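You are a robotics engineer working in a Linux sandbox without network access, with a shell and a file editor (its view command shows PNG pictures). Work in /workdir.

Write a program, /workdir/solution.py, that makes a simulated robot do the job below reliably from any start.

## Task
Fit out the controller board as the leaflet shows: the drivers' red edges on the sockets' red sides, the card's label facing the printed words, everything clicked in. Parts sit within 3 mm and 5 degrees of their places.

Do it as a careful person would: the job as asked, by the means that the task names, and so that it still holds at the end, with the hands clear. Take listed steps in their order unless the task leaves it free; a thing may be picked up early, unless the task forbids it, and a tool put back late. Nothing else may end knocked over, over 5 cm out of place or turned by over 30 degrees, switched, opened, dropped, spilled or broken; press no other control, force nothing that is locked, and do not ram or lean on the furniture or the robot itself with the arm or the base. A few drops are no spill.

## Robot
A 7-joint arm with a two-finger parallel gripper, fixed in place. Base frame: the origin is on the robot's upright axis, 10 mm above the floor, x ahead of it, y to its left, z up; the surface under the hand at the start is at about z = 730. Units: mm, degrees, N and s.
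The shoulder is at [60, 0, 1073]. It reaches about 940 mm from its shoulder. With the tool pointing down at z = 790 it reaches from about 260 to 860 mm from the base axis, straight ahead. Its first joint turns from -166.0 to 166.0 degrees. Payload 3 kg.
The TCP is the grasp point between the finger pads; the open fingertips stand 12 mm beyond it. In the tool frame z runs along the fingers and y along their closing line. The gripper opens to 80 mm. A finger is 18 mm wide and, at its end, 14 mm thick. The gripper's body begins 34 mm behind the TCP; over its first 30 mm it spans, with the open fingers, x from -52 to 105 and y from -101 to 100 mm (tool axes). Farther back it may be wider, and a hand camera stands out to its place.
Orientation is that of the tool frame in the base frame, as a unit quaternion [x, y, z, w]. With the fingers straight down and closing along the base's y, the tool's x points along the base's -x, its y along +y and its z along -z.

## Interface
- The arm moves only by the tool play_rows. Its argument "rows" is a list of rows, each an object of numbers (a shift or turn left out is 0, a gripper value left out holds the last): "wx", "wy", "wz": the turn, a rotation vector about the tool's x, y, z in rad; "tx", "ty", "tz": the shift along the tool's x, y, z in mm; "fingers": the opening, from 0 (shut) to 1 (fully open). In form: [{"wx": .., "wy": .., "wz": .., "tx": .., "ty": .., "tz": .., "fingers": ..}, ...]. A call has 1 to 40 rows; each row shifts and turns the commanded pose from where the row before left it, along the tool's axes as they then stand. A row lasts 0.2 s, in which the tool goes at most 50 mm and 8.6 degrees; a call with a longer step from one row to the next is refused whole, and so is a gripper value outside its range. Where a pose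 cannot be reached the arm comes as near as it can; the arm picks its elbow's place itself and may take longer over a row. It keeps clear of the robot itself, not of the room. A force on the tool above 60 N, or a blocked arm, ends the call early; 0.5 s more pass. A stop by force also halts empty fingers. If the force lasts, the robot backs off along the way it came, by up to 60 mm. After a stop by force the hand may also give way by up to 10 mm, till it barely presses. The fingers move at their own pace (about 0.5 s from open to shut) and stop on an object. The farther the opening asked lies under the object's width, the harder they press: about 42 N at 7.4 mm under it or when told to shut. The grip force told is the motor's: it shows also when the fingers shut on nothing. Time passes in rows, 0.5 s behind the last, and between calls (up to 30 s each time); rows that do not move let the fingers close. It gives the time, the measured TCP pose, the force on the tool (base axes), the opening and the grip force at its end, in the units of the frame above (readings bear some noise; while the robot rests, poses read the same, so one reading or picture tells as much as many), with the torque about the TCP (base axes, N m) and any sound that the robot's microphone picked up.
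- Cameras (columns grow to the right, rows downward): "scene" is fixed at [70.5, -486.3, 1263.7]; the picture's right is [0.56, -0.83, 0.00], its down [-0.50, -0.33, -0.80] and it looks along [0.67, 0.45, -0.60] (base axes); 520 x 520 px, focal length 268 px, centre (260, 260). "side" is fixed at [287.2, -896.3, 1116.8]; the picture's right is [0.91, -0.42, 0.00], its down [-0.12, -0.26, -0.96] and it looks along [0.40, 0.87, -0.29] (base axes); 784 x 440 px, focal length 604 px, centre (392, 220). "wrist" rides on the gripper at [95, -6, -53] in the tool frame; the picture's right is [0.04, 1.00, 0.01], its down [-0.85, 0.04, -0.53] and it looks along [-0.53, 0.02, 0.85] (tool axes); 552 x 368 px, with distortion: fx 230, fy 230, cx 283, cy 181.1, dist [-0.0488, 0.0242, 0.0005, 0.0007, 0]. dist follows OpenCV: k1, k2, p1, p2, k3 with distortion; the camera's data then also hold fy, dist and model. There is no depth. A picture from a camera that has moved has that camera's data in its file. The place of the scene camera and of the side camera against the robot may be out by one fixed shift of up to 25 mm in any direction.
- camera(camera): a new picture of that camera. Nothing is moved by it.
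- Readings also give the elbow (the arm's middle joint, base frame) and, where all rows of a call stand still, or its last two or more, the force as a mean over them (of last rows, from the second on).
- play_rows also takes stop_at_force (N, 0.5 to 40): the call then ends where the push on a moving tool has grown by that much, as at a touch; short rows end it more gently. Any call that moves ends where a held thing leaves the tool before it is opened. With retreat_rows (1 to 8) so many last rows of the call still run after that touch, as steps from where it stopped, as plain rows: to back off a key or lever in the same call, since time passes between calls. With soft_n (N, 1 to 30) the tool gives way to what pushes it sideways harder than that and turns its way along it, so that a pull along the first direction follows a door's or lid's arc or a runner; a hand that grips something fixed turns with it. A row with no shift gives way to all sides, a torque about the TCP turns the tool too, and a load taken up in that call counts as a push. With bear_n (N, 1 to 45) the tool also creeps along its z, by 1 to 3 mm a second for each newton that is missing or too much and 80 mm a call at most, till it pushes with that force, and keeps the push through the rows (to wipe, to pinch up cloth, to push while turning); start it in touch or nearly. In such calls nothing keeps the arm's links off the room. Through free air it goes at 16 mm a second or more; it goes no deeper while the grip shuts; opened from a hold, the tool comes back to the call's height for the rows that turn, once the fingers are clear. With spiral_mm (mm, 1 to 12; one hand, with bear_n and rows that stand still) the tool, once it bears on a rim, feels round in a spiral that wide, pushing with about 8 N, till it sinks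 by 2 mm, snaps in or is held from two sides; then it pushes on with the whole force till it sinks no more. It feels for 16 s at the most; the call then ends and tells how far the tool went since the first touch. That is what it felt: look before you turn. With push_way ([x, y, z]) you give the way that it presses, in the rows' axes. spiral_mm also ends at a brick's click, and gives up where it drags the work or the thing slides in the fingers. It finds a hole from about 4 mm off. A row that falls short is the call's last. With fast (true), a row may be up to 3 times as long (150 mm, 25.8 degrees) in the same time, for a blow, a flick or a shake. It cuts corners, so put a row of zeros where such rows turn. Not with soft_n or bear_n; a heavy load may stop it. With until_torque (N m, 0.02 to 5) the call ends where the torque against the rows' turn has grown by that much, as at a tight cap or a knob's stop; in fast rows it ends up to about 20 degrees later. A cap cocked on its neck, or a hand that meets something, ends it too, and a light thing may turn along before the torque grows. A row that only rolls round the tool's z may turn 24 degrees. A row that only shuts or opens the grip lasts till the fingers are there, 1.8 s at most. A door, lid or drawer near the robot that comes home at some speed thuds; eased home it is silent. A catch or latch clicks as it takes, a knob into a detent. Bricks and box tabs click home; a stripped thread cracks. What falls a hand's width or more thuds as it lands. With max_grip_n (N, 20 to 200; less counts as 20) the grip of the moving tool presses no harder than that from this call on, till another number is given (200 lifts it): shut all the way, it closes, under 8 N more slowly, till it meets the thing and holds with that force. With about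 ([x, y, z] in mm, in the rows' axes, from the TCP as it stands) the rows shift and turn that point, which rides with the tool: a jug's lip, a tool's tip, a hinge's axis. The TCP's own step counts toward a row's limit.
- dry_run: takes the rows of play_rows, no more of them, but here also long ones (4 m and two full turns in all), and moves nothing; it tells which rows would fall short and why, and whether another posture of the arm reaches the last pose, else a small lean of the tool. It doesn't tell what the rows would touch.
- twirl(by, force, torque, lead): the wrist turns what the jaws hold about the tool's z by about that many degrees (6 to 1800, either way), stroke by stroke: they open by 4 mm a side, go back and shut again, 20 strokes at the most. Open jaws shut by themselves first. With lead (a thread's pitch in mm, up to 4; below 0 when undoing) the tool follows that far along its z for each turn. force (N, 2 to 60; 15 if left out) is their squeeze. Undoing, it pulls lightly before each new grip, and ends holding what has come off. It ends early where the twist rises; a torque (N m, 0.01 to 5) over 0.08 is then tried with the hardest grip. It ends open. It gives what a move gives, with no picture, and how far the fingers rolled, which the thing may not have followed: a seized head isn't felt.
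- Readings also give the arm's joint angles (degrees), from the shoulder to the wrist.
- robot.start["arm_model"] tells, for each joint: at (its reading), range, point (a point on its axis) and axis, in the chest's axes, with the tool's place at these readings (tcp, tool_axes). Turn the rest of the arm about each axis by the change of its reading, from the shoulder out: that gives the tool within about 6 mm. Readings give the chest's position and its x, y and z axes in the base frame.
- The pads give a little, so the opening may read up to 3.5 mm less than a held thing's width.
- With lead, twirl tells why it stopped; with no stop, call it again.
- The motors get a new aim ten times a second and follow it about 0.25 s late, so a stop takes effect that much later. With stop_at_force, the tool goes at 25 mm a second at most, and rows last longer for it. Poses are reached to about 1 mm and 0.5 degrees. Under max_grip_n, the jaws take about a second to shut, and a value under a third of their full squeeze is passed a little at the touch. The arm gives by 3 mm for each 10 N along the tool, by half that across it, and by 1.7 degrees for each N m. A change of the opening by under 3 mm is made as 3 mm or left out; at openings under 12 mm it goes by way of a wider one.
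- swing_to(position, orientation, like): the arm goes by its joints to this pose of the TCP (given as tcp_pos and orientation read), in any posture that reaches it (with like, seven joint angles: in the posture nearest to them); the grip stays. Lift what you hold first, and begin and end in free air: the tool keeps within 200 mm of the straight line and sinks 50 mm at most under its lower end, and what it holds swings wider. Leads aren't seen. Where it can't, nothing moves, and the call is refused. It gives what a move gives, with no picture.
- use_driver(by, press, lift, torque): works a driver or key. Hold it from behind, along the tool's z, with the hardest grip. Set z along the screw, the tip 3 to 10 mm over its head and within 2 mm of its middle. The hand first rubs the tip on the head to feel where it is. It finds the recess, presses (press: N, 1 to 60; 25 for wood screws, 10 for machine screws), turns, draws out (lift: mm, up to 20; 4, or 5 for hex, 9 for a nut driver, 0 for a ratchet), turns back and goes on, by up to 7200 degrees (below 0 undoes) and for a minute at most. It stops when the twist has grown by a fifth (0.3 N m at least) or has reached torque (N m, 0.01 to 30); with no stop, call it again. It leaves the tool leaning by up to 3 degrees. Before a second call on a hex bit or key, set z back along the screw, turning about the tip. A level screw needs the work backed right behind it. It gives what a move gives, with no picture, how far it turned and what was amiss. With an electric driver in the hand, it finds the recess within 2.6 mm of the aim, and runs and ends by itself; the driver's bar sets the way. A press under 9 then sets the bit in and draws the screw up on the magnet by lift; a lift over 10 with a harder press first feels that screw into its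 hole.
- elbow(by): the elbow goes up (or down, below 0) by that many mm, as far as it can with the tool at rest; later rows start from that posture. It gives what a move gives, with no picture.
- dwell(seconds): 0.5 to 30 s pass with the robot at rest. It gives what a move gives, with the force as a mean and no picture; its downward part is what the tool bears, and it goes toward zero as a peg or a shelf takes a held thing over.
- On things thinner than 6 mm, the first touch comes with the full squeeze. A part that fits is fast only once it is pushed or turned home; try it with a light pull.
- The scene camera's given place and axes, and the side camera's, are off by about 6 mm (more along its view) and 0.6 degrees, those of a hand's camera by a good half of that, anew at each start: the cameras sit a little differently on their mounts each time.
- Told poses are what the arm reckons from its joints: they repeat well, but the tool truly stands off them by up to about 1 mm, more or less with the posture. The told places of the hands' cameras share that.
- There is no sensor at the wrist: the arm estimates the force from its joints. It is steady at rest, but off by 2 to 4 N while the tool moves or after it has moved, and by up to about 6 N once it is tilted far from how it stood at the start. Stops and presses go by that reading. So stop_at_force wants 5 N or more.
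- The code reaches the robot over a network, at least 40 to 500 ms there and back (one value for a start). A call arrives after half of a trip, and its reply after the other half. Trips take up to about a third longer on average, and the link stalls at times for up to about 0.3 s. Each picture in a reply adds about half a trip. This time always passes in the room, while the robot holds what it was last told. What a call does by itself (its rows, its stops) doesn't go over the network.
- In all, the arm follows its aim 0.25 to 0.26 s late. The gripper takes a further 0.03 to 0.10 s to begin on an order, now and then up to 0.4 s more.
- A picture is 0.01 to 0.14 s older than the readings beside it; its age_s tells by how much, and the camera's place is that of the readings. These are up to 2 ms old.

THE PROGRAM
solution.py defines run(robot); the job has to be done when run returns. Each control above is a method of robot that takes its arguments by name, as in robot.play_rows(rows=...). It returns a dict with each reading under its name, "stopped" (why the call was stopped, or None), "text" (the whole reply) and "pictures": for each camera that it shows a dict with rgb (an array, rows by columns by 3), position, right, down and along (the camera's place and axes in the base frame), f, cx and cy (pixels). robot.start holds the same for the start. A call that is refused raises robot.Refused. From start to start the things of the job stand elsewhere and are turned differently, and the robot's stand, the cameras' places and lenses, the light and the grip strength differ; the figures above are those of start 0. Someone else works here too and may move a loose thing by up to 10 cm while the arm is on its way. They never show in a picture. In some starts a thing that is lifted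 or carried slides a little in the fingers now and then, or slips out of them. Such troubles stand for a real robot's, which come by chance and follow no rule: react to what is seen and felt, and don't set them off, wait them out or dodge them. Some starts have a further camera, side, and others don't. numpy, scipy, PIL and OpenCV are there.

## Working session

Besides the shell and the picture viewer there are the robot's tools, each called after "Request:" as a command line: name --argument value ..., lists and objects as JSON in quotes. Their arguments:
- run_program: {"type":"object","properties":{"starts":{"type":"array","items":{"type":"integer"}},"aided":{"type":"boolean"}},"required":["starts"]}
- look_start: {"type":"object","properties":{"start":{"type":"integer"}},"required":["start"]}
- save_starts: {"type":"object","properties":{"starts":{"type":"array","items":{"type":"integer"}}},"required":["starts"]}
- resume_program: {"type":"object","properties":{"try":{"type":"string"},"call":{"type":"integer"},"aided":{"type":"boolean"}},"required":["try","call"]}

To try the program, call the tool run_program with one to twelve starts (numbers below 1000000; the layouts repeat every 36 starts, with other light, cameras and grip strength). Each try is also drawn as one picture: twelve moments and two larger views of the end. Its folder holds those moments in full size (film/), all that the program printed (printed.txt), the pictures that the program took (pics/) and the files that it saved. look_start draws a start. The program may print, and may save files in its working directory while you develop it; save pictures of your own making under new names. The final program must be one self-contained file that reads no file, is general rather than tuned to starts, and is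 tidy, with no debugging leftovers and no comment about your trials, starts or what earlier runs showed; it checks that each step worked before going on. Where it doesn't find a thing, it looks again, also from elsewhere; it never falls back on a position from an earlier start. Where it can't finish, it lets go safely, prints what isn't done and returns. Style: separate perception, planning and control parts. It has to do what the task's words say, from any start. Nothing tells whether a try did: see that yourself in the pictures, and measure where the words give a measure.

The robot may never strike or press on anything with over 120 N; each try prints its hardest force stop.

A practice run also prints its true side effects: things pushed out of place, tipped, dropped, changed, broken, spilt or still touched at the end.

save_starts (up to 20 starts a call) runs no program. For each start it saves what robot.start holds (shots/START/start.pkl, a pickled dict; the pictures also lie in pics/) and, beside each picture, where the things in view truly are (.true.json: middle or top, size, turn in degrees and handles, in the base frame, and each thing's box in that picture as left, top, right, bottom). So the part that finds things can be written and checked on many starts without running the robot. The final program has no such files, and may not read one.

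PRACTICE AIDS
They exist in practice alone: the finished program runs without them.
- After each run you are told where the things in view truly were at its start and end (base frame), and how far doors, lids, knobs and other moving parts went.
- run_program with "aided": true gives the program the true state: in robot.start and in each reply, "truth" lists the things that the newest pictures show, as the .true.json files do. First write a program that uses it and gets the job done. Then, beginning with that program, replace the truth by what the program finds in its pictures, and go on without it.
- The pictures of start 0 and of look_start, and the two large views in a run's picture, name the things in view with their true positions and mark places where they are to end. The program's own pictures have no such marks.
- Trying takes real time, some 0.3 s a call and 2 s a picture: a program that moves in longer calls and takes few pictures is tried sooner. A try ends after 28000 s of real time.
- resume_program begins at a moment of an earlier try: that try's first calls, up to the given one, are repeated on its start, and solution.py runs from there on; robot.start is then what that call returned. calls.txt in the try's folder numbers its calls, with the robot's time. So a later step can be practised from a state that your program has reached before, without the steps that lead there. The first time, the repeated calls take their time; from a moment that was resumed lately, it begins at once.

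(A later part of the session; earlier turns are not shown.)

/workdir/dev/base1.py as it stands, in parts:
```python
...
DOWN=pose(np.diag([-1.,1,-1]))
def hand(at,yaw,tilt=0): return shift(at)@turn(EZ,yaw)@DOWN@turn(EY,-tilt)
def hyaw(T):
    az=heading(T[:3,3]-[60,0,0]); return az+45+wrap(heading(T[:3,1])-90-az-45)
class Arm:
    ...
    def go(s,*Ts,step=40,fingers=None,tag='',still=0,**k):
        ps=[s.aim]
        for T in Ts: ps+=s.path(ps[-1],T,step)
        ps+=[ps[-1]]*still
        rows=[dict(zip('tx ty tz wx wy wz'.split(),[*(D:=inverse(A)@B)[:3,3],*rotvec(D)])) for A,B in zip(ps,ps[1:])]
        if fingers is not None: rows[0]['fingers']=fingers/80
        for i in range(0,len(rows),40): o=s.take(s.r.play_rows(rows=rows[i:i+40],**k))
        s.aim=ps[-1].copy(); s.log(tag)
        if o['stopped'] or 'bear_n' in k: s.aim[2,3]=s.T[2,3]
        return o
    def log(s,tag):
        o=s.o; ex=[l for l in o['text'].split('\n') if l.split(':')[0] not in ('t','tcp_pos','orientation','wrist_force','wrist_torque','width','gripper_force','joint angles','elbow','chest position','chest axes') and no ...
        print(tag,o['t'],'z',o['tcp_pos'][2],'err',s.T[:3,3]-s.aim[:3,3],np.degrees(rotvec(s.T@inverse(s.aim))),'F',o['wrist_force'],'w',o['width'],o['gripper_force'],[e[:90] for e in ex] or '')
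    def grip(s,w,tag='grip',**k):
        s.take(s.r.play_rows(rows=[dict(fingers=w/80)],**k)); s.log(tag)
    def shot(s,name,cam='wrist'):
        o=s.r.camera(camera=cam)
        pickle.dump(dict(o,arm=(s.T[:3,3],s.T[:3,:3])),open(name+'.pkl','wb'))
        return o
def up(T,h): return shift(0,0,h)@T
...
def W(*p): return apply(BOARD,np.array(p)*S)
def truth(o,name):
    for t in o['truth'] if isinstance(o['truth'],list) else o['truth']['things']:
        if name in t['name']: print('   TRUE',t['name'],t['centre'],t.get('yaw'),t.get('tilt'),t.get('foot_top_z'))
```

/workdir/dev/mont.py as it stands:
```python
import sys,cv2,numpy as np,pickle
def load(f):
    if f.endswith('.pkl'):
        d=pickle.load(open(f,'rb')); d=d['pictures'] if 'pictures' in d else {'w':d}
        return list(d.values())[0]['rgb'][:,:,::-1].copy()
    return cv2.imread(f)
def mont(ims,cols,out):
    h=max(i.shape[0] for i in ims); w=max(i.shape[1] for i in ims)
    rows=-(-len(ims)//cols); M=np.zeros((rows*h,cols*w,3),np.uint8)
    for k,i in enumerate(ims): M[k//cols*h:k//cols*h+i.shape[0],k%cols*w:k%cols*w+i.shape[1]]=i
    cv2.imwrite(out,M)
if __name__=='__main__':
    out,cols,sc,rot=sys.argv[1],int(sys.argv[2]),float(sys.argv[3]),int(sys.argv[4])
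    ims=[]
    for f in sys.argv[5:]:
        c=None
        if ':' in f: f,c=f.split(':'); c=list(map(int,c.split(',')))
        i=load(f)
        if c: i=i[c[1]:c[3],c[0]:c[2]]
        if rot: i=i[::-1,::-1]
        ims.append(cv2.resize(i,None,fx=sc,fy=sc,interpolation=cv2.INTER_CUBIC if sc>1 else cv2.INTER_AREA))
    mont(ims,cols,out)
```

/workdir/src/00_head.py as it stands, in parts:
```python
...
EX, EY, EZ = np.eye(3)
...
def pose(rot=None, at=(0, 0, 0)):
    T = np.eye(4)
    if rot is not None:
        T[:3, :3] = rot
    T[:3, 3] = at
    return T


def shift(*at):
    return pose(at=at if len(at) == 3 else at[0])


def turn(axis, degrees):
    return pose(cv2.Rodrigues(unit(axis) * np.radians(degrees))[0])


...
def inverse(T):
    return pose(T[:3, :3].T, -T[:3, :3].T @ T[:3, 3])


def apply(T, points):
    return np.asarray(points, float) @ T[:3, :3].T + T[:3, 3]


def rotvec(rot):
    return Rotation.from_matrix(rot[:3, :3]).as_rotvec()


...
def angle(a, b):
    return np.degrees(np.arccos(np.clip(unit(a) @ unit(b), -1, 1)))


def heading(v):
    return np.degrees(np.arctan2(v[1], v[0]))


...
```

View /tmp/a.png

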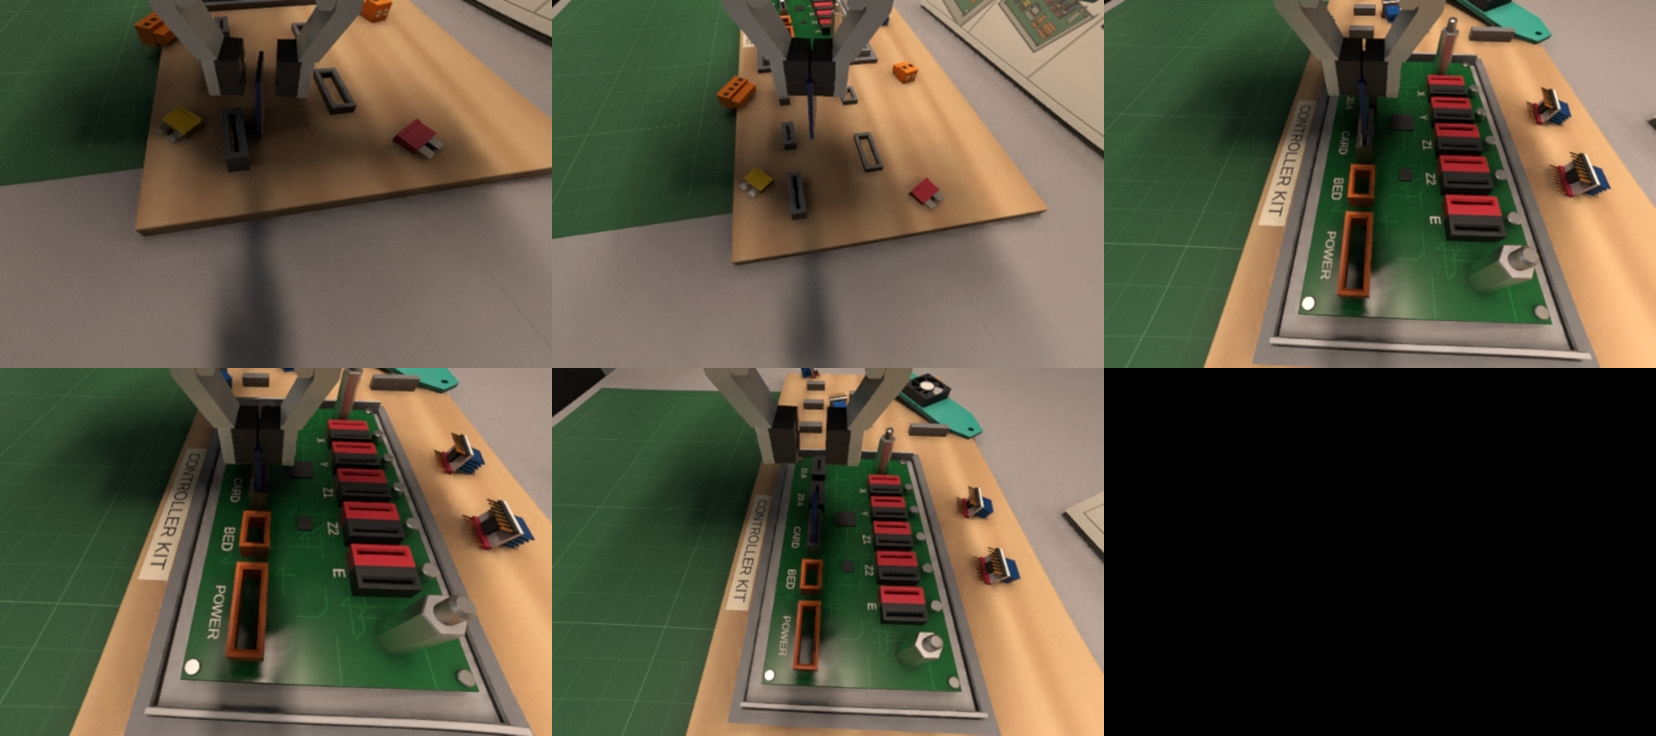

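```bash
cd /workdir; cat src/00_head.py dev/base1.py > solution.py; cat >> solution.py <<'E'
def run(robot):
    a=Arm(robot); TZ=730.7
    def pick(G,w,tag):
        a.go(up(a.aim,max(0,850-a.aim[2,3])),up(G,850-G[2,3]),up(G,25),fingers=w,tag='pre'); a.go(G,step=8,tag='down'); a.grip(0)
    def carry(G,h=3): a.go(up(a.aim,850-a.aim[2,3]),up(G,850-G[2,3]),up(G,25),up(G,h),tag='carry')
    def push(I,name,hs):
        for h in hs:
            a.go(up(I,h),tag=f'h{h}')
            if a.F[2]>45 or 'heard' in a.o: break
        truth(a.shot(name+'3'),name)
    # driver
    P=shift(531.06,22.93,747.38)@turn(EZ,-43.8)@turn(EY,103.6)@turn(EZ,180)
    G=hand([531.06,22.93,739.7+17],136.2); pick(G,32,'d'); H=inverse(G)@P
    c=W(0,-210,0); G=hand([c[0],c[1],TZ+17],95.64); carry(G,0); a.grip(32); P=G@H
    c=apply(P,[0,0,2]); G=hand([c[0],c[1],TZ+20],95.64,-56); G=shift(-G[:3,2]*[6,6,0])@G
    a.go(up(a.aim,30),up(G,20),G,step=10,tag='tilt'); a.shot('driver0'); a.grip(0); H=inverse(G)@P
    P2=shift(c[0],c[1],TZ+8.5+1.2)@turn(EZ,-84.36)@turn(EY,-11); G=P2@inverse(H); print('tilt',angle(G[:3,2],-EZ),G[2,3]-TZ)
    a.go(up(a.aim,30),up(G,30),up(G,5),step=10); a.shot('driver1'); a.go(G,step=2,tag='set'); a.grip(32); a.go(up(G,30)); truth(a.shot('driver2'),'driver')
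    P2=shift(BOARD[:3,0]*1.5)@shift(c[0],c[1],TZ+8.5)@turn(EZ,-84.36)
    G=hand(apply(P2,[0,0,11]),95.64); a.go(up(G,30),G,step=10); a.grip(0)
    I=hand(W(0,24,18.1)+[0,0,19.5],95.64); carry(I,2); a.shot('driver2b'); push(I,'driver',np.arange(0,-30,-1.5))
    a.go(up(I,-6)); a.grip(30); a.go(up(I,40)); truth(a.shot('driver4'),'driver')
    # fuse
    P=shift(573.97,-367.72,741.87)@turn(EZ,138.4)@turn(EX,88)
    c=apply(P,[0,0,6]); G=hand([c[0],c[1],739.7+12.6],48.4); pick(G,28,'f'); H=inverse(G)@P
    c=W(0,-210,0); G=hand([c[0],c[1],TZ+12.6],95.64); carry(G,0); a.grip(28); P=G@H
    G=hand([0,0,0],-84.36,-52); G=shift(np.r_[apply(P,[0,0,7])[:2],TZ+0.5]-apply(G,[-9,0,12]))@G
    a.go(up(a.aim,40),up(G,40),G,step=10,tag='tilt'); a.shot('fuse0'); a.grip(0); H=inverse(G)@P
    for f in(0,180):
        I=shift(W(150,-41,8+6.5))@turn(EZ,-84.36+f)@inverse(H)
        if I[0,2]>0: break
    print('tilt',angle(I[:3,2],-EZ),hyaw(I))
    carry(I,2); a.shot('fuse1')
    for h in(0,-2,-4,-6): a.go(up(I,h),tag=f'h{h}')
    a.grip(28); a.go(up(I,50)); truth(a.shot('fuse2'),'yellow f')
    G=hand(W(150,-41,8+2+12),95.64); pick(G,16,'f')
    I=hand(W(-36,-28,18.6+6.5+14),95.64); carry(I,2); a.shot('fuse2b'); push(I,'fuse',np.arange(0,-30,-1.5))
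    a.go(up(I,-6)); a.grip(16); a.go(up(I,40)); truth(a.shot('fuse4'),'yellow f')
    # plug
    P=shift(555.04,-269.28,746.21)@turn(EZ,-116)@turn(EX,90)@turn(EZ,180)
    c=apply(P,[0,0,7]); G=hand([c[0],c[1],739.7+14],-26); pick(G,42,'f'); H=inverse(G)@P
    c=W(0,-210,0); G=hand([c[0],c[1],TZ+14],-84.36); carry(G,0); a.grip(42); P=G@H
    G=hand([0,0,0],95.64,-54); G=shift(np.r_[apply(P,[0,0,7])[:2],TZ+3]-apply(G,[-9,0,12]))@G
    a.go(up(a.aim,40),up(G,40),G,step=10,tag='tilt'); a.shot('plug0'); a.grip(0); H=inverse(G)@P
    P2=turn(np.cross(P[:3,2],EZ),90)@P; P2[:3,3]=[c[0],c[1],TZ+8]; G=P2@inverse(H); print('tilt',angle(G[:3,2],-EZ),G[2,3]-TZ)
    a.go(up(a.aim,30),up(G,30),up(G,5),step=10); a.shot('plug1'); a.go(G,step=2,tag='set'); a.grip(42); a.go(up(G,30)); truth(a.shot('plug2'),'four')
    G=hand(apply(P2,[0,0,15]),5.64); a.go(up(G,30),G,step=10,fingers=24); a.grip(0)
    I=hand(W(66,-28,18.6+8+15),95.64); print('front',(I@inverse(G)@P2)[:3,1]); carry(I,2); a.shot('plug2b'); push(I,'plug',np.arange(0,-35,-1.5))
    a.go(up(I,-8)); a.grip(24); a.go(up(I,40)); truth(a.shot('plug4'),'four')
    # fan
    P=pose(Rotation.from_matrix([[-.626,-.78,.01],[.776,-.624,-.094],[.08,-.05,.995]]).as_matrix(),[688.51,106.68,750.47])
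    G=P@shift(0,0,13.5)@DOWN; pick(G,60,'n')
    I=hand(W(0,24,46+4+13.5),95.64); carry(I,3); a.shot('fan2b'); push(I,'fan',np.arange(1.5,-35,-1.5))
    a.go(up(I,-6)); a.grip(60); a.go(up(I,40)); truth(a.shot('fan4'),'fan')
E
```

```text
(no output)
```

Request:
run_program --starts '[0]' --aided true

```text
start 0: the program ran to its end; ended at 212 s after 173 calls; force stops 1, the hardest at 186 N; side effects: none; picture: runs/009_start0/film.png
truly, at the start (base frame, mm): stepper driver middle [590.0, 72.0, 747.0], turned -66.0 degrees; stepper driver middle [533.0, 21.0, 747.0], turned -44.0 degrees; stepper driver middle [541.0, 166.0, 747.0], turned -162.0 degrees; stepper driver middle [713.0, -66.0, 747.0], turned -6.0 degrees; stepper driver middle [715.0, -123.0, 747.0], turned -1.0 degrees; red fuse middle [697.0, -383.0, 742.0], turned -145.0 degrees; yellow fuse middle [576.0, -366.0, 742.0], turned 138.0 degrees; memory card middle [618.0, -364.0, 755.0], turned -97.0 degrees; two-way terminal plug middle [716.0, -242.0, 746.0], turned 22.0 degrees; four-way terminal plug middle [552.0, -268.0, 746.0], turned -116.0 degrees; fan bracket middle [689.0, 107.0, 753.0], turned 129.0 degrees; controller board middle [620.0, -116.0, 763.0], turned -84.0 degrees; controller kit board middle [644.0, -113.0, 740.0], turned -84.0 degrees
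truly, at the end (base frame, mm): stepper driver middle [590.0, 72.0, 747.0], turned -66.0 degrees; stepper driver middle [350.0, -202.0, 738.0], turned -138.0 degrees; stepper driver middle [541.0, 166.0, 747.0], turned -162.0 degrees; stepper driver middle [713.0, -66.0, 747.0], turned -6.0 degrees; stepper driver middle [715.0, -123.0, 747.0], turned -1.0 degrees; red fuse middle [697.0, -383.0, 742.0], turned -145.0 degrees; yellow fuse middle [576.0, -366.0, 742.0], turned 138.0 degrees; memory card middle [618.0, -364.0, 755.0], turned -97.0 degrees; two-way terminal plug middle [716.0, -242.0, 746.0], turned 22.0 degrees; four-way terminal plug middle [552.0, -268.0, 746.0], turned -116.0 degrees; fan bracket middle [689.0, 107.0, 753.0], turned 129.0 degrees
7] [  7.03 -65.66 -18.23] F [-2.0, 0.9, 1.3] w 0.0 30.6 ['hardest press of base, trunk or arm so far: 31 N', 'stops so far: 5, the hardest at 186 N']
h-24.0 199.8 z 1143.9 err [  37.14 -168.62  365.07] [  6.85 -65.67 -18.23] F [-2.4, 0.7, 1.3] w 0.0 30.8 ['hardest press of base, trunk or arm so far: 31 N', 'stops so far: 5, the hardest at 186 N']
h-25.5 200.8 z 1143.0 err [  38.74 -168.62  365.67] [  7.03 -65.7  -18.32] F [-1.5, 0.5, 1.0] w 0.0 31.0 ['hardest press of base, trunk or arm so far: 31 N', 'stops so far: 5, the hardest at 186 N']
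h-27.0 201.9 z 1142.8 err [  40.34 -168.72  366.97] [  7.03 -65.66 -18.23] F [-1.6, -0.1, 1.6] w 0.0 31.4 ['hardest press of base, trunk or arm so far: 31 N', 'stops so far: 5, the hardest at 186 N']
h-28.5 202.9 z 1141.8 err [  41.14 -168.12  367.47] [  7.03 -65.66 -18.23] F [-0.3, -0.4, 1.5] w 0.0 31.0 ['hardest press of base, trunk or arm so far: 31 N', 'stops so far: 5, the hardest at 186 N']
h-30.0 203.9 z 1141.1 err [  42.94 -168.92  368.27] [  7.03 -65.66 -18.23] F [-1.2, -0.2, 2.2] w 0.0 31.2 ['hardest press of base, trunk or arm so far: 31 N', 'stops so far: 5, the hardest at 186 N']
h-31.5 205.0 z 1141.2 err [  44.34 -169.02  369.87] [  7.03 -65.66 -18.23] F [-1.3, -0.7, 1.8] w 0.0 31.1 ['hardest press of base, trunk or arm so far: 31 N', 'stops so far: 5, the hardest at 186 N']
h-33.0 206.0 z 1140.1 err [  45.44 -168.52  370.27] [  7.03 -65.66 -18.23] F [-1.2, -1.4, 1.8] w 0.0 30.6 ['hardest press of base, trunk or arm so far: 31 N', 'stops so far: 5, the hardest at 186 N']
h-34.5 207.0 z 1139.5 err [  46.94 -168.72  371.17] [  7.03 -65.66 -18.23] F [-1.7, -1.0, 2.0] w 0.0 30.9 ['hardest press of base, trunk or arm so far: 31 N', 'stops so far: 5, the hardest at 186 N']
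   TRUE fan bracket [689.0, 107.0, 753.0] 129.0 6 [739.0, 768.0]
 208.5 z 1150.8 err [  21.34 -167.02  353.97] [  6.86 -65.71 -18.32] F [-0.7, -1.3, 1.7] w 0.0 31.7 ['hardest press of base, trunk or arm so far: 31 N', 'stops so far: 5, the hardest at 186 N']
grip 209.9 z 1150.6 err [  21.34 -166.82  353.77] [  6.95 -65.77 -18.31] F [-1.3, -1.4, 2.3] w 60.0 0.0 ['mean force: [-1.35, -1.53, 2.25]', 'hardest press of base, trunk or arm so far: 31 N', 'stops so far: 5, the hardest at 186 N']
 211.2 z 1170.4 err [ -20.86 -163.42  327.57] [  6.95 -65.77 -18.31] F [-1.5, -0.6, 0.5] w 60.0 0.0 ['hardest press of base, trunk or arm so far: 31 N', 'stops so far: 5, the hardest at 186 N']
   TRUE fan bracket [689.0, 107.0, 753.0] 129.0 6 [739.0, 768.0]
```

```bash
cd /workdir; R=$(ls -d runs/* | tail -1); grep -vE "^(pre|down|carry| [0-9])" $R/printed.txt | sed -E "s/\['mean force[^]]*\]'\]//; s/\] \[[^]]*\] F/] F/" | head -100; python3 dev/mont.py /tmp/a.png 6 1.2 1 $(for f in $R/driver*.pkl $R/fuse*.pkl $R/plug*.pkl $R/fan*.pkl; do echo $f:160,150,410,368; done)
```

```text
grip 8.3 z 757.6 err [-0.26 -0.03  0.9 ] F [-0.3, 0.6, 1.2] w 19.4 42.4 
grip 12.8 z 748.9 err [0.01 0.63 1.2 ] F [-0.6, 0.4, -0.2] w 32.2 0.0 
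tilt 16.2 z 751.3 err [-0.09 -0.28  0.6 ] F [-3.2, -1.1, 1.7] w 32.2 0.1 
grip 17.9 z 751.4 err [-0.19 -0.18  0.7 ] F [-3.2, -1.4, 1.7] w 19.1 42.3 
tilt 148.60000000000002 6.113944037972942
set 23.6 z 778.4 err [ 3.82 16.28 41.59] F [-1.8, -1.8, 1.4] w 19.1 41.9 ['the forearm leant on something, up to 35 N', 'hardest press of base, trunk or arm so far: 31 N', 'stops so far: 2', 'stopped in row 5: the arm was blocked (forearm on something outside); the commanded pose i']
grip 24.8 z 778.4 err [ 3.82 16.28  0.  ] F [-1.7, -1.8, 1.3] w 32.2 0.0 ['mean force: [-1.86, -1.75, 1.37]', 'the forearm leant on something, up to 5 N', 'hardest press of base, trunk or arm so far: 31 N', 'stops so far: 2']
   TRUE stepper driver [590.0, 72.0, 747.0] -66.0 104 [736.0, 757.0]
   TRUE stepper driver [350.0, -202.0, 738.0] -138.0 104 [727.0, 748.0]
   TRUE stepper driver [541.0, 166.0, 747.0] -162.0 104 [736.0, 757.0]
   TRUE stepper driver [713.0, -66.0, 747.0] -6.0 104 [736.0, 757.0]
   TRUE stepper driver [715.0, -123.0, 747.0] -1.0 104 [736.0, 757.0]
grip 32.2 z 784.6 err [ 9.67 15.26  3.1 ] F [-2.6, -0.9, 1.0] w 0.0 30.8 ['mean force: [-2.84, -0.9, 1.14]', 'hardest press of base, trunk or arm so far: 31 N', 'stops so far: 4, the hardest at 186 N']
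h0.0 36.7 z 942.4 err [-63.76 -76.02 165.2 ] F [-1.3, 0.8, 2.4] w 0.0 30.4 ['hardest press of base, trunk or arm so far: 31 N', 'stops so far: 4, the hardest at 186 N']
h-1.5 37.7 z 941.6 err [-63.46 -77.82 165.9 ] F [-1.3, 1.1, 1.8] w 0.0 30.0 ['hardest press of base, trunk or arm so far: 31 N', 'stops so far: 4, the hardest at 186 N']
h-3.0 38.7 z 941.7 err [-62.86 -78.72 167.5 ] F [-1.6, 1.4, 1.8] w 0.0 30.4 ['hardest press of base, trunk or arm so far: 31 N', 'stops so far: 4, the hardest at 186 N']
h-4.5 39.7 z 940.6 err [-63.16 -79.92 167.9 ] F [-1.2, 1.3, 1.5] w 0.0 30.8 ['hardest press of base, trunk or arm so far: 31 N', 'stops so far: 4, the hardest at 186 N']
h-6.0 40.8 z 939.8 err [-62.26 -80.92 168.6 ] F [-1.0, 1.0, 0.9] w 0.0 30.4 ['hardest press of base, trunk or arm so far: 31 N', 'stops so far: 4, the hardest at 186 N']
h-7.5 41.9 z 938.9 err [-62.66 -82.52 169.2 ] F [-0.9, 0.4, 1.3] w 0.0 31.0 ['hardest press of base, trunk or arm so far: 31 N', 'stops so far: 4, the hardest at 186 N']
h-9.0 42.9 z 938.4 err [-62.06 -83.22 170.2 ] F [-1.5, 0.5, 0.7] w 0.0 30.8 ['hardest press of base, trunk or arm so far: 31 N', 'stops so far: 4, the hardest at 186 N']
h-10.5 43.9 z 937.2 err [-61.96 -84.82 170.5 ] F [-1.3, 1.8, 0.9] w 0.0 30.7 ['hardest press of base, trunk or arm so far: 31 N', 'stops so far: 4, the hardest at 186 N']
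h-12.0 44.9 z 937.0 err [-61.26 -85.72 171.8 ] F [-1.7, 1.8, 0.7] w 0.0 31.0 ['hardest press of base, trunk or arm so far: 31 N', 'stops so far: 4, the hardest at 186 N']
h-13.5 46.0 z 935.9 err [-60.96 -87.92 172.2 ] F [-1.7, 1.5, 0.6] w 0.0 30.8 ['hardest press of base, trunk or arm so far: 31 N', 'stops so far: 4, the hardest at 186 N']
h-15.0 47.0 z 935.1 err [-60.56 -88.72 172.9 ] F [-1.2, 1.9, 0.9] w 0.0 30.6 ['hardest press of base, trunk or arm so far: 31 N', 'stops so far: 4, the hardest at 186 N']
h-16.5 48.1 z 934.6 err [-60.36 -90.62 173.9 ] F [-1.4, 1.1, 0.6] w 0.0 31.2 ['hardest press of base, trunk or arm so far: 31 N', 'stops so far: 4, the hardest at 186 N']
h-18.0 49.1 z 933.8 err [-59.76 -91.12 174.6 ] F [-1.8, 0.9, 0.5] w 0.0 30.0 ['hardest press of base, trunk or arm so far: 31 N', 'stops so far: 4, the hardest at 186 N']
h-19.5 50.2 z 932.6 err [-60.26 -92.72 174.9 ] F [-1.8, 1.0, 0.7] w 0.0 31.1 ['hardest press of base, trunk or arm so far: 31 N', 'stops so far: 4, the hardest at 186 N']
h-21.0 51.2 z 932.6 err [-59.56 -93.82 176.4 ] F [-2.1, 1.0, 0.7] w 0.0 30.9 ['hardest press of base, trunk or arm so far: 31 N', 'stops so far: 4, the hardest at 186 N']
h-22.5 52.3 z 931.0 err [-59.56 -95.42 176.3 ] F [-2.0, 1.3, 1.1] w 0.0 30.8 ['hardest press of base, trunk or arm so far: 31 N', 'stops so far: 4, the hardest at 186 N']
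h-24.0 53.3 z 931.1 err [-58.96 -96.02 177.9 ] F [-2.6, 1.4, 0.2] w 0.0 30.8 ['hardest press of base, trunk or arm so far: 31 N', 'stops so far: 4, the hardest at 186 N']
h-25.5 54.3 z 929.7 err [-58.96 -98.12 178.  ] F [-2.2, 1.6, 0.5] w 0.0 31.0 ['hardest press of base, trunk or arm so far: 31 N', 'stops so far: 4, the hardest at 186 N']
h-27.0 55.3 z 928.6 err [-58.36 -98.82 178.4 ] F [-2.9, 1.7, 1.0] w 0.0 30.7 ['hardest press of base, trunk or arm so far: 31 N', 'stops so far: 4, the hardest at 186 N']
h-28.5 56.4 z 927.9 err [ -58.16 -100.52  179.2 ] F [-2.5, 1.6, 1.5] w 0.0 30.6 ['hardest press of base, trunk or arm so far: 31 N', 'stops so far: 4, the hardest at 186 N']
   TRUE stepper driver [590.0, 72.0, 747.0] -66.0 104 [736.0, 757.0]
   TRUE stepper driver [350.0, -202.0, 738.0] -138.0 104 [727.0, 748.0]
   TRUE stepper driver [541.0, 166.0, 747.0] -162.0 104 [736.0, 757.0]
   TRUE stepper driver [713.0, -66.0, 747.0] -6.0 104 [736.0, 757.0]
   TRUE stepper driver [715.0, -123.0, 747.0] -1.0 104 [736.0, 757.0]
grip 59.0 z 939.8 err [-62.46 -81.52 168.6 ] F [-2.9, -1.2, 1.8] w 29.9 0.0 ['mean force: [-2.88, -1.21, 1.31]', 'hardest press of base, trunk or arm so far: 31 N', 'stops so far: 4, the hardest at 186 N']
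   TRUE stepper driver [590.0, 72.0, 747.0] -66.0 104 [736.0, 757.0]
   TRUE stepper driver [350.0, -202.0, 738.0] -138.0 104 [727.0, 748.0]
   TRUE stepper driver [541.0, 166.0, 747.0] -162.0 104 [736.0, 757.0]
   TRUE stepper driver [713.0, -66.0, 747.0] -6.0 104 [736.0, 757.0]
   TRUE stepper driver [715.0, -123.0, 747.0] -1.0 104 [736.0, 757.0]
grip 66.6 z 1023.6 err [-232.15  126.04  271.3 ] F [-1.7, 1.6, 1.1] w 0.0 32.7 ['mean force: [-1.74, 1.67, 1.22]', 'hardest press of base, trunk or arm so far: 31 N', 'stops so far: 4, the hardest at 186 N']
grip 69.2 z 1041.8 err [-70.99 -73.17 298.5 ] F [-2.2, -1.5, 0.1] w 28.1 0.1 ['mean force: [-2.25, -1.56, 0.17]', 'hardest press of base, trunk or arm so far: 31 N', 'stops so far: 4, the hardest at 186 N']
tilt 70.5 z 1047.1 err [-70.78 -62.96 301.42] F [-3.2, -0.8, 1.1] w 28.1 0.0 ['out of reach, approached as far as the arm can: row 2 (row 2: joint 4 at its end (1 is at ', 'hardest press of base, trunk or arm so far: 31 N', 'stops so far: 4, the hardest at 186 N']
grip 72.3 z 1047.1 err [-70.78 -62.86 301.42] F [-3.2, -0.5, 0.9] w 0.0 31.6 ['mean force: [-3.24, -0.59, 0.85]', 'hardest press of base, trunk or arm so far: 31 N', 'stops so far: 4, the hardest at 186 N']
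tilt 140.0 185.63999999999996
h0 77.0 z 1077.8 err [-167.68  120.05  320.15] F [-1.9, -1.1, 0.9] w 0.0 32.3 ['hardest press of base, trunk or arm so far: 31 N', 'stops so far: 4, the hardest at 186 N']
h-2 78.1 z 1078.6 err [-166.58  122.05  322.95] F [-1.9, -1.4, 0.7] w 0.0 32.4 ['hardest press of base, trunk or arm so far: 31 N', 'stops so far: 4, the hardest at 186 N']
h-4 79.1 z 1079.7 err [-164.78  123.15  326.05] F [-0.9, -1.2, 0.6] w 0.0 32.6 ['hardest press of base, trunk or arm so far: 31 N', 'stops so far: 4, the hardest at 186 N']
h-6 80.2 z 1080.5 err [-163.98  124.65  328.85] F [-1.2, -1.3, 1.4] w 0.0 32.8 ['hardest press of base, trunk or arm so far: 31 N', 'stops so far: 4, the hardest at 186 N']
grip 81.5 z 1080.4 err [-164.08  124.55  328.75] F [-1.3, -1.6, 1.2] w 28.1 0.1 ['mean force: [-1.19, -1.56, 1.18]', 'hardest press of base, trunk or arm so far: 31 N', 'stops so far: 4, the hardest at 186 N']
   TRUE yellow fuse [576.0, -366.0, 742.0] 138.0 88 [739.0, 745.0]
grip 91.8 z 1033.3 err [-207.52   64.1   271.72] F [-1.6, -1.1, 2.8] w 0.0 32.4 ['mean force: [-1.76, -1.14, 2.81]', 'hardest press of base, trunk or arm so far: 31 N', 'stops so far: 4, the hardest at 186 N']
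h0.0 94.5 z 1036.9 err [-225.61 -130.76  258.32] F [-2.3, -0.9, 2.6] w 0.0 32.4 ['hardest press of base, trunk or arm so far: 31 N', 'stops so far: 4, the hardest at 186 N']
h-1.5 95.5 z 1036.9 err [-224.01 -131.26  259.82] F [-2.8, -0.8, 1.3] w 0.0 32.7 ['hardest press of base, trunk or arm so far: 31 N', 'stops so far: 4, the hardest at 186 N']
h-3.0 96.6 z 1036.9 err [-222.91 -130.26  261.32] F [-2.4, -0.7, 1.3] w 0.0 32.6 ['hardest press of base, trunk or arm so far: 31 N', 'stops so far: 4, the hardest at 186 N']
h-4.5 97.6 z 1036.9 err [-221.61 -129.16  262.82] F [-2.9, -1.1, 1.3] w 0.0 32.5 ['hardest press of base, trunk or arm so far: 31 N', 'stops so far: 4, the hardest at 186 N']
h-6.0 98.6 z 1036.9 err [-220.61 -128.46  264.32] F [-3.0, -1.1, 1.3] w 0.0 32.5 ['hardest press of base, trunk or arm so far: 31 N', 'stops so far: 4, the hardest at 186 N']
h-7.5 99.6 z 1036.1 err [-218.21 -128.36  265.02] F [-3.0, -0.9, 1.4] w 0.0 32.7 ['hardest press of base, trunk or arm so far: 31 N', 'stops so far: 4, the hardest at 186 N']
h-9.0 100.7 z 1036.1 err [-217.71 -127.86  266.52] F [-1.8, -0.4, 1.4] w 0.0 32.1 ['hardest press of base, trunk or arm so far: 31 N', 'stops so far: 4, the hardest at 186 N']
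h-10.5 101.7 z 1035.7 err [-216.31 -126.86  267.62] F [-2.1, -0.3, 1.5] w 0.0 32.3 ['hardest press of base, trunk or arm so far: 31 N', 'stops so far: 4, the hardest at 186 N']
h-12.0 102.7 z 1035.7 err [-215.01 -126.06  269.12] F [-2.3, -0.2, 2.2] w 0.0 32.4 ['hardest press of base, trunk or arm so far: 31 N', 'stops so far: 4, the hardest at 186 N']
h-13.5 103.7 z 1034.8 err [-213.31 -125.76  269.72] F [-2.3, 0.2, 2.8] w 0.0 32.0 ['hardest press of base, trunk or arm so far: 31 N', 'stops so far: 4, the hardest at 186 N']
h-15.0 104.7 z 1034.7 err [-212.01 -124.66  271.12] F [-2.2, -0.2, 2.6] w 0.0 31.9 ['hardest press of base, trunk or arm so far: 31 N', 'stops so far: 4, the hardest at 186 N']
h-16.5 105.6 z 1034.5 err [-211.01 -124.06  272.42] F [-2.0, -0.2, 2.9] w 0.0 32.7 ['hardest press of base, trunk or arm so far: 31 N', 'stops so far: 4, the hardest at 186 N']
h-18.0 106.6 z 1034.6 err [-209.31 -123.66  274.02] F [-2.3, 0.1, 2.2] w 0.0 32.3 ['hardest press of base, trunk or arm so far: 31 N', 'stops so far: 4, the hardest at 186 N']
h-19.5 107.7 z 1034.5 err [-208.11 -123.06  275.42] F [-2.1, 0.5, 2.2] w 0.0 32.6 ['hardest press of base, trunk or arm so far: 31 N', 'stops so far: 4, the hardest at 186 N']
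h-21.0 108.7 z 1033.5 err [-206.41 -122.46  275.92] F [-2.1, 0.8, 2.3] w 0.0 33.1 ['hardest press of base, trunk or arm so far: 31 N', 'stops so far: 4, the hardest at 186 N']
h-22.5 109.7 z 1033.7 err [-205.11 -121.86  277.62] F [-3.1, -0.1, 2.0] w 0.0 32.8 ['hardest press of base, trunk or arm so far: 31 N', 'stops so far: 4, the hardest at 186 N']
h-24.0 110.7 z 1033.7 err [-203.81 -121.16  279.12] F [-3.3, -0.1, 1.9] w 0.0 32.2 ['hardest press of base, trunk or arm so far: 31 N', 'stops so far: 4, the hardest at 186 N']
h-25.5 111.8 z 1033.7 err [-202.21 -120.76  280.62] F [-3.2, 0.3, 1.9] w 0.0 32.5 ['hardest press of base, trunk or arm so far: 31 N', 'stops so far: 4, the hardest at 186 N']
h-27.0 112.8 z 1033.0 err [-201.01 -119.96  281.42] F [-2.7, 0.6, 1.9] w 0.0 32.6 ['hardest press of base, trunk or arm so far: 31 N', 'stops so far: 4, the hardest at 186 N']
h-28.5 113.8 z 1033.1 err [-199.21 -119.46  283.02] F [-2.4, 0.6, 2.2] w 0.0 32.4 ['hardest press of base, trunk or arm so far: 31 N', 'stops so far: 4, the hardest at 186 N']
   TRUE red fuse [697.0, -383.0, 742.0] -145.0 88 [739.0, 745.0]
   TRUE yellow fuse [576.0, -366.0, 742.0] 138.0 88 [739.0, 745.0]
grip 116.5 z 1035.8 err [-220.11 -128.96  263.22] F [-0.6, 1.8, 2.3] w 15.9 0.1 ['mean force: [-0.41, 1.73, 2.18]', 'hardest press of base, trunk or arm so far: 31 N', 'stops so far: 4, the hardest at 186 N']
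   TRUE yellow fuse [576.0, -366.0, 742.0] 138.0 88 [739.0, 745.0]
grip 122.4 z 1034.7 err [-169.05   59.81  281.  ] F [-3.2, -0.1, 2.9] w 0.0 32.4 ['mean force: [-3.13, 0.0, 2.95]', 'hardest press of base, trunk or arm so far: 31 N', 'stops so far: 4, the hardest at 186 N']
grip 124.6 z 1039.1 err [-57.69 -79.47 294.4 ] F [0.5, 0.4, 2.5] w 42.3 0.1 ['mean force: [0.5, 0.43, 2.54]', 'hardest press of base, trunk or arm so far: 31 N', 'stops so far: 4, the hardest at 186 N']
tilt 125.8 z 1039.0 err [-59.26 -84.96 290.97] F [0.6, 0.3, 2.2] w 42.3 0.1 ['out of reach, approached as far as the arm can: row 1 (row 1: joint 5, 6 at its end (1 is ', 'hardest press of base, trunk or arm so far: 31 N', 'stops so far: 4, the hardest at 186 N']
grip 127.5 z 1039.0 err [-59.16 -84.86 290.97] F [0.6, 0.4, 2.3] w 0.0 32.1 ['mean force: [0.61, 0.45, 2.14]', 'hardest press of base, trunk or arm so far: 31 N', 'stops so far: 4, the hardest at 186 N']
tilt 36.00000000000001 19.418136661867152
set 130.4 z 1033.3 err [-59.05 -72.09 283.18] F [-0.3, -0.2, 3.1] w 0.0 32.6 ['hardest press of base, trunk or arm so far: 31 N', 'stops so far: 4, the hardest at 186 N']
grip 131.7 z 1033.3 err [-59.05 -71.99 283.18] F [-0.4, -0.1, 3.2] w 42.3 0.1 ['mean force: [-0.34, -0.06, 3.23]', 'hardest press of base, trunk or arm so far: 31 N', 'stops so far: 4, the hardest at 186 N']
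   TRUE four-way terminal plug [552.0, -268.0, 746.0] -116.0 90 [739.0, 752.0]
grip 137.1 z 1043.7 err [-62.69 -77.67  -0.2 ] F [1.3, -0.3, 1.5] w 0.0 29.2 ['mean force: [1.5, -0.42, 1.38]', 'hardest press of base, trunk or arm so far: 31 N', 'stops so far: 5, the hardest at 186 N']
front [-1.  -0.1  0. ]
h0.0 143.6 z 1086.8 err [  50.83 -150.56  305.74] F [-1.7, 0.3, 1.6] w 0.0 29.4 ['hardest press of base, trunk or arm so far: 31 N', 'stops so far: 5, the hardest at 186 N']
h-1.5 144.7 z 1086.4 err [  52.03 -150.56  306.84] F [-1.6, 0.4, 1.0] w 0.0 28.9 ['hardest press of base, trunk or arm so far: 31 N', 'stops so far: 5, the hardest at 186 N']
h-3.0 145.7 z 1085.6 err [  53.23 -150.36  307.54] F [-1.6, 0.2, 1.4] w 0.0 28.8 ['hardest press of base, trunk or arm so far: 31 N', 'stops so far: 5, the hardest at 186 N']
h-4.5 146.8 z 1084.4 err [  54.73 -150.86  307.84] F [-1.5, -0.4, 1.7] w 0.0 28.7 ['hardest press of base, trunk or arm so far: 31 N', 'stops so far: 5, the hardest at 186 N']
h-6.0 147.8 z 1084.3 err [  56.03 -151.46  309.24] F [-1.5, 0.2, 1.8] w 0.0 29.5 ['hardest press of base, trunk or arm so far: 31 N', 'stops so far: 5, the hardest at 186 N']
h-7.5 148.8 z 1083.4 err [  57.13 -150.66  309.84] F [-1.9, -0.3, 1.8] w 0.0 29.0 ['hardest press of base, trunk or arm so far: 31 N', 'stops so far: 5, the hardest at 186 N']
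h-9.0 149.8 z 1083.4 err [  58.83 -150.46  311.34] F [-1.2, -0.5, 2.2] w 0.0 28.9 ['hardest press of base, trunk or arm so far: 31 N', 'stops so far: 5, the hardest at 186 N']
h-10.5 150.8 z 1082.3 err [  60.33 -151.06  311.74] F [-0.9, -0.6, 2.1] w 0.0 28.6 ['hardest press of base, trunk or arm so far: 31 N', 'stops so far: 5, the hardest at 186 N']
h-12.0 151.9 z 1082.3 err [  61.53 -151.56  313.24] F [-0.6, 0.0, 2.0] w 0.0 29.0 ['hardest press of base, trunk or arm so far: 31 N', 'stops so far: 5, the hardest at 186 N']
h-13.5 152.9 z 1081.4 err [  63.03 -151.56  313.84] F [-0.9, 0.1, 2.7] w 0.0 28.6 ['hardest press of base, trunk or arm so far: 31 N', 'stops so far: 5, the hardest at 186 N']
```

View /tmp/a.png

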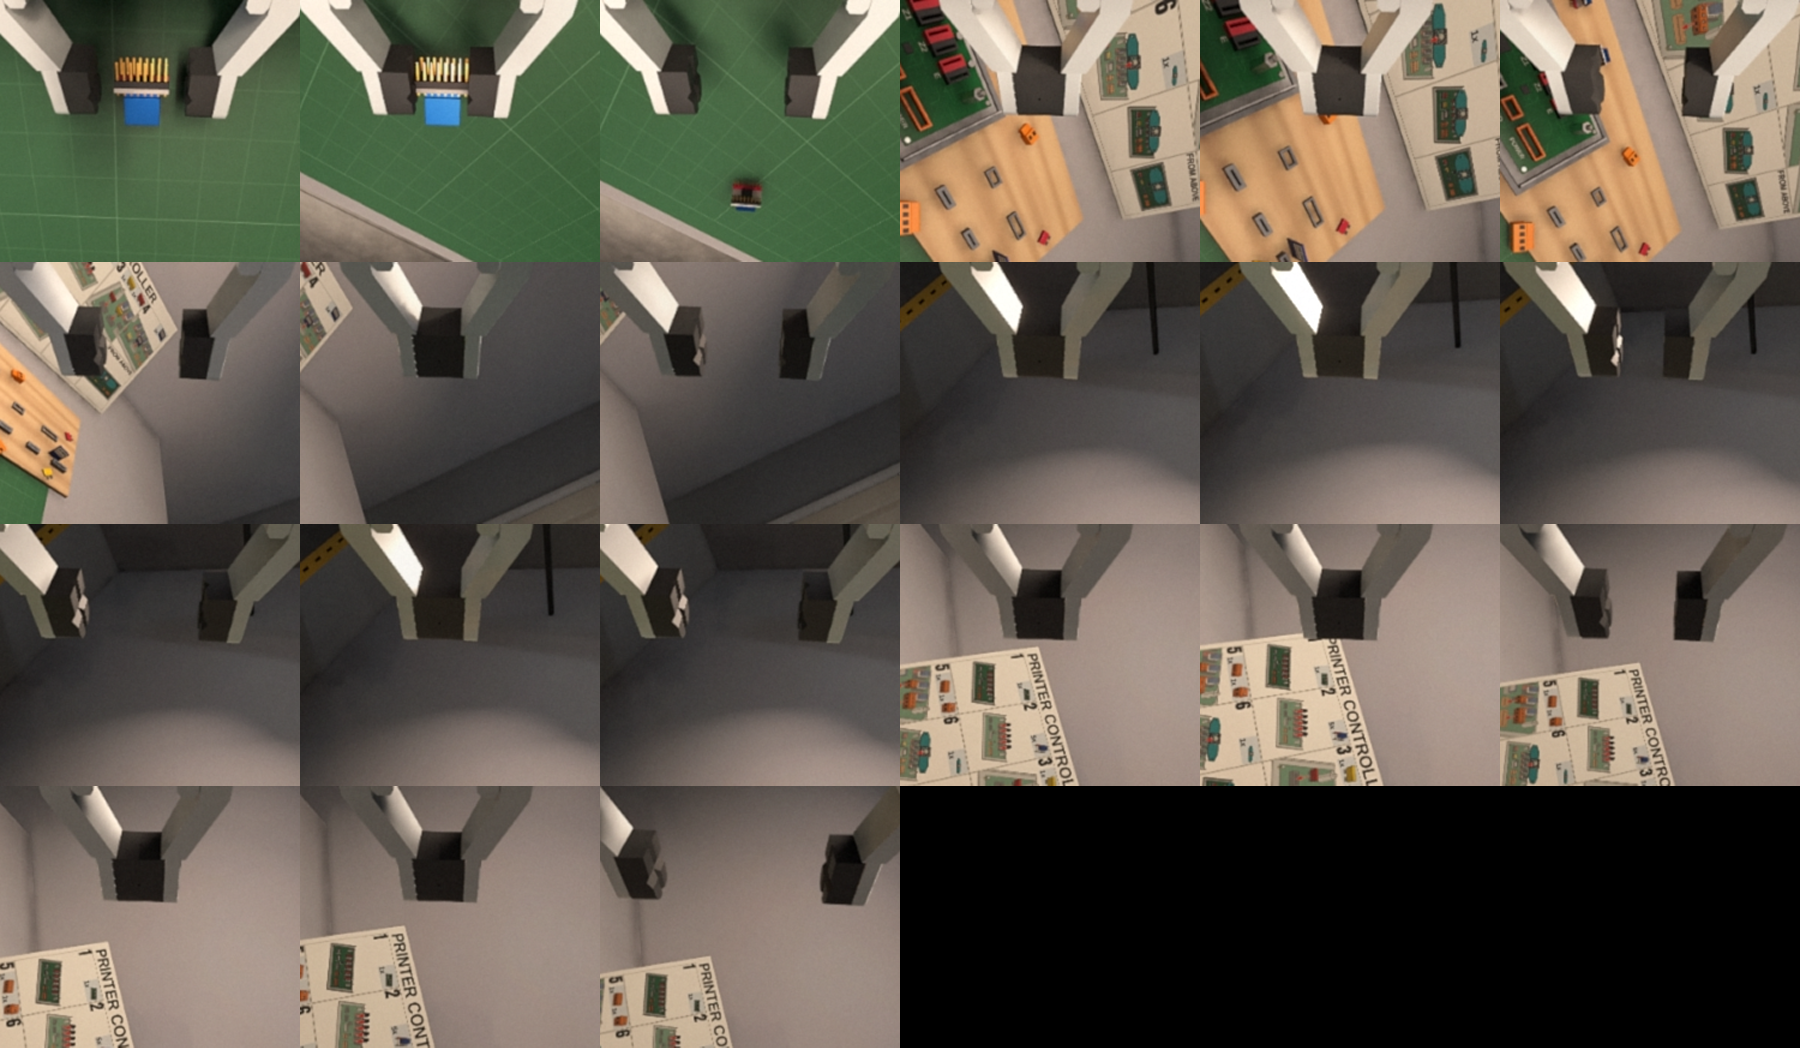

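```bash
cd /workdir; python3 - <<'E'
s=open('dev/base1.py').read()
s=s.replace("        ps+=[ps[-1]]*still\n","        ps+=[ps[-1]]*still\n        for T in ps: assert angle(T[:3,2],-EZ)<66 and apply(T,[[95,0,-50],[109,0,-69.5],[-52,0,-47]])[:,2].min()>731.5,T\n")
s=s.replace("        if o['stopped'] or","        assert not o['stopped'] and 'out of reach' not in o['text']\n        if o['stopped'] or")
s=s.replace("'chest axes')","'chest axes','mean force')").replace("np.degrees(rotvec(s.T@inverse(s.aim))),","")
open('dev/base1.py','w').write(s)
E
cat src/00_head.py dev/base1.py > solution.py; cat >> solution.py <<'E'
def run(robot):
    a=Arm(robot); TZ=730.7
    def pick(G,w,tag):
        a.go(up(a.aim,max(0,850-a.aim[2,3])),up(G,850-G[2,3]),up(G,25),fingers=w,tag='pre'); a.go(G,step=8,tag='down'); a.grip(0); assert a.o['width']>1
    def carry(G,h=3): a.go(up(a.aim,850-a.aim[2,3]),up(G,850-G[2,3]),up(G,25),up(G,h+5),up(G,h),tag='carry')
    def push(I,name,hs):
        for h in hs:
            a.go(up(I,h),tag=f'h{h}')
            if a.F[2]>45 or 'heard' in a.o['text']: break
        a.shot(name+'3'); a.go(up(I,a.T[2,3]-I[2,3]))
    def stage(P,G,h):
        H=inverse(G)@P; c=W(0,-210,0); G=turn(EZ,95.64-heading(P[:3,2]))@G; G[:3,3]=[c[0],c[1],TZ+h]; carry(G,0); return G@H
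    def right(P,at,left=0):
        P2=turn(np.cross(P[:3,2],EZ),angle(P[:3,2],EZ)-left)@P; P2[:3,3]=at; return P2
    # driver
    P=shift(531.06,22.93,747.38)@turn(EZ,-43.8)@turn(EY,103.6)@turn(EZ,180)
    G=hand([531.06,22.93,739.7+17],-43.8); pick(G,32,'d'); P=stage(P,G,17); a.grip(32)
    c=apply(P,[0,0,2]); G=hand([c[0],c[1],TZ+20],95.64,-56); G=shift(-G[:3,2]*[6,6,0])@G
    a.go(up(a.aim,30),up(G,20),G,step=10,tag='tilt'); a.shot('driver0'); a.grip(0); H=inverse(G)@P
    P2=right(P,[c[0],c[1],TZ+8.5+1.2],11); G=P2@inverse(H); print('tilt',angle(G[:3,2],-EZ),G[2,3]-TZ)
    a.go(up(a.aim,30),up(G,30),up(G,5),step=10); a.shot('driver1'); a.go(G,step=2,tag='set'); a.grip(32); a.go(up(G,30)); truth(a.shot('driver2'),'driver')
    P2=shift(BOARD[:3,0]*1.5)@right(P,[c[0],c[1],TZ+8.5])
    G=hand(apply(P2,[0,0,11]),95.64); a.go(up(G,30),G,step=10); a.grip(0)
    I=hand(W(0,24,18.1)+[0,0,19.5],95.64); carry(I,2); a.shot('driver2b'); push(I,'driver',np.arange(0,-30,-1.5))
    a.grip(30); a.go(up(I,40)); truth(a.shot('driver4'),'driver')
    # fuse
    P=shift(573.97,-367.72,741.87)@turn(EZ,138.4)@turn(EX,88)
    c=apply(P,[0,0,6]); G=hand([c[0],c[1],739.7+12.3],48.4); pick(G,28,'f'); P=stage(P,G,12.3); a.grip(28)
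    G=hand([0,0,0],95.64,-52); G=shift(np.r_[apply(P,[0,0,7])[:2],TZ+0.1]-apply(G,[-9,0,12]))@G
    a.go(up(a.aim,40),up(G,40),G,step=10,tag='tilt'); a.shot('fuse0'); a.grip(0); H=inverse(a.T)@P
    P2=right(P,W(150,-41,8+6.5)); I=shift(P2[:3,3])@turn(EZ,-90)@shift(-P2[:3,3])@P2@inverse(H)
    print('tilt',angle(I[:3,2],-EZ),hyaw(I))
    carry(I,2); a.shot('fuse1')
    for h in(0,-2,-4,-6): a.go(up(I,h),tag=f'h{h}')
    a.grip(28); a.go(up(I,50)); truth(a.shot('fuse2'),'yellow f')
    G=hand(W(150,-41,8+2+12),95.64); pick(G,16,'f')
    I=hand(W(-36,-28,18.6+6.5+14),95.64); carry(I,2); a.shot('fuse2b'); push(I,'fuse',np.arange(0,-30,-1.5))
    a.grip(16); a.go(up(I,40)); truth(a.shot('fuse4'),'yellow f')
    # plug
    P=shift(555.04,-269.28,746.21)@turn(EZ,-116)@turn(EX,90)@turn(EZ,180)
    c=apply(P,[0,0,7]); G=hand([c[0],c[1],739.7+14],-26); pick(G,42,'f'); P=stage(P,G,14); a.grip(42)
    G=hand([0,0,0],95.64,-54); G=shift(np.r_[apply(P,[0,0,7])[:2],TZ+3]-apply(G,[-9,0,12]))@G
    a.go(up(a.aim,40),up(G,40),G,step=10,tag='tilt'); a.shot('plug0'); a.grip(0); H=inverse(G)@P
    P2=right(P,[P[0,3],P[1,3],TZ+8]); G=P2@inverse(H); print('tilt',angle(G[:3,2],-EZ),G[2,3]-TZ)
    a.go(up(a.aim,30),up(G,30),up(G,5),step=10); a.shot('plug1'); a.go(G,step=2,tag='set'); a.grip(42); a.go(up(G,30)); truth(a.shot('plug2'),'four')
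    G=P2@hand([0,0,15],180); a.go(up(G,30),G,step=10,fingers=24); a.grip(0)
    I=hand(W(66,-28,18.6+8+15),95.64); print('front',(I@inverse(G)@P2)[:3,1]); carry(I,2); a.shot('plug2b'); push(I,'plug',np.arange(0,-35,-1.5))
    a.grip(24); a.go(up(I,40)); truth(a.shot('plug4'),'four')
    # fan
    P=pose(Rotation.from_matrix([[-.626,-.78,.01],[.776,-.624,-.094],[.08,-.05,.995]]).as_matrix(),[688.51,106.68,750.47])
    G=P@shift(0,0,13.5)@DOWN; pick(G,60,'n')
    I=hand(W(0,24,46+4+13.5),95.64); carry(I,3); a.shot('fan2b'); push(I,'fan',np.arange(1.5,-35,-1.5))
    a.grip(60); a.go(up(I,40)); truth(a.shot('fan4'),'fan')
    print(' '*3000)
E
```

```text
(no output)
```

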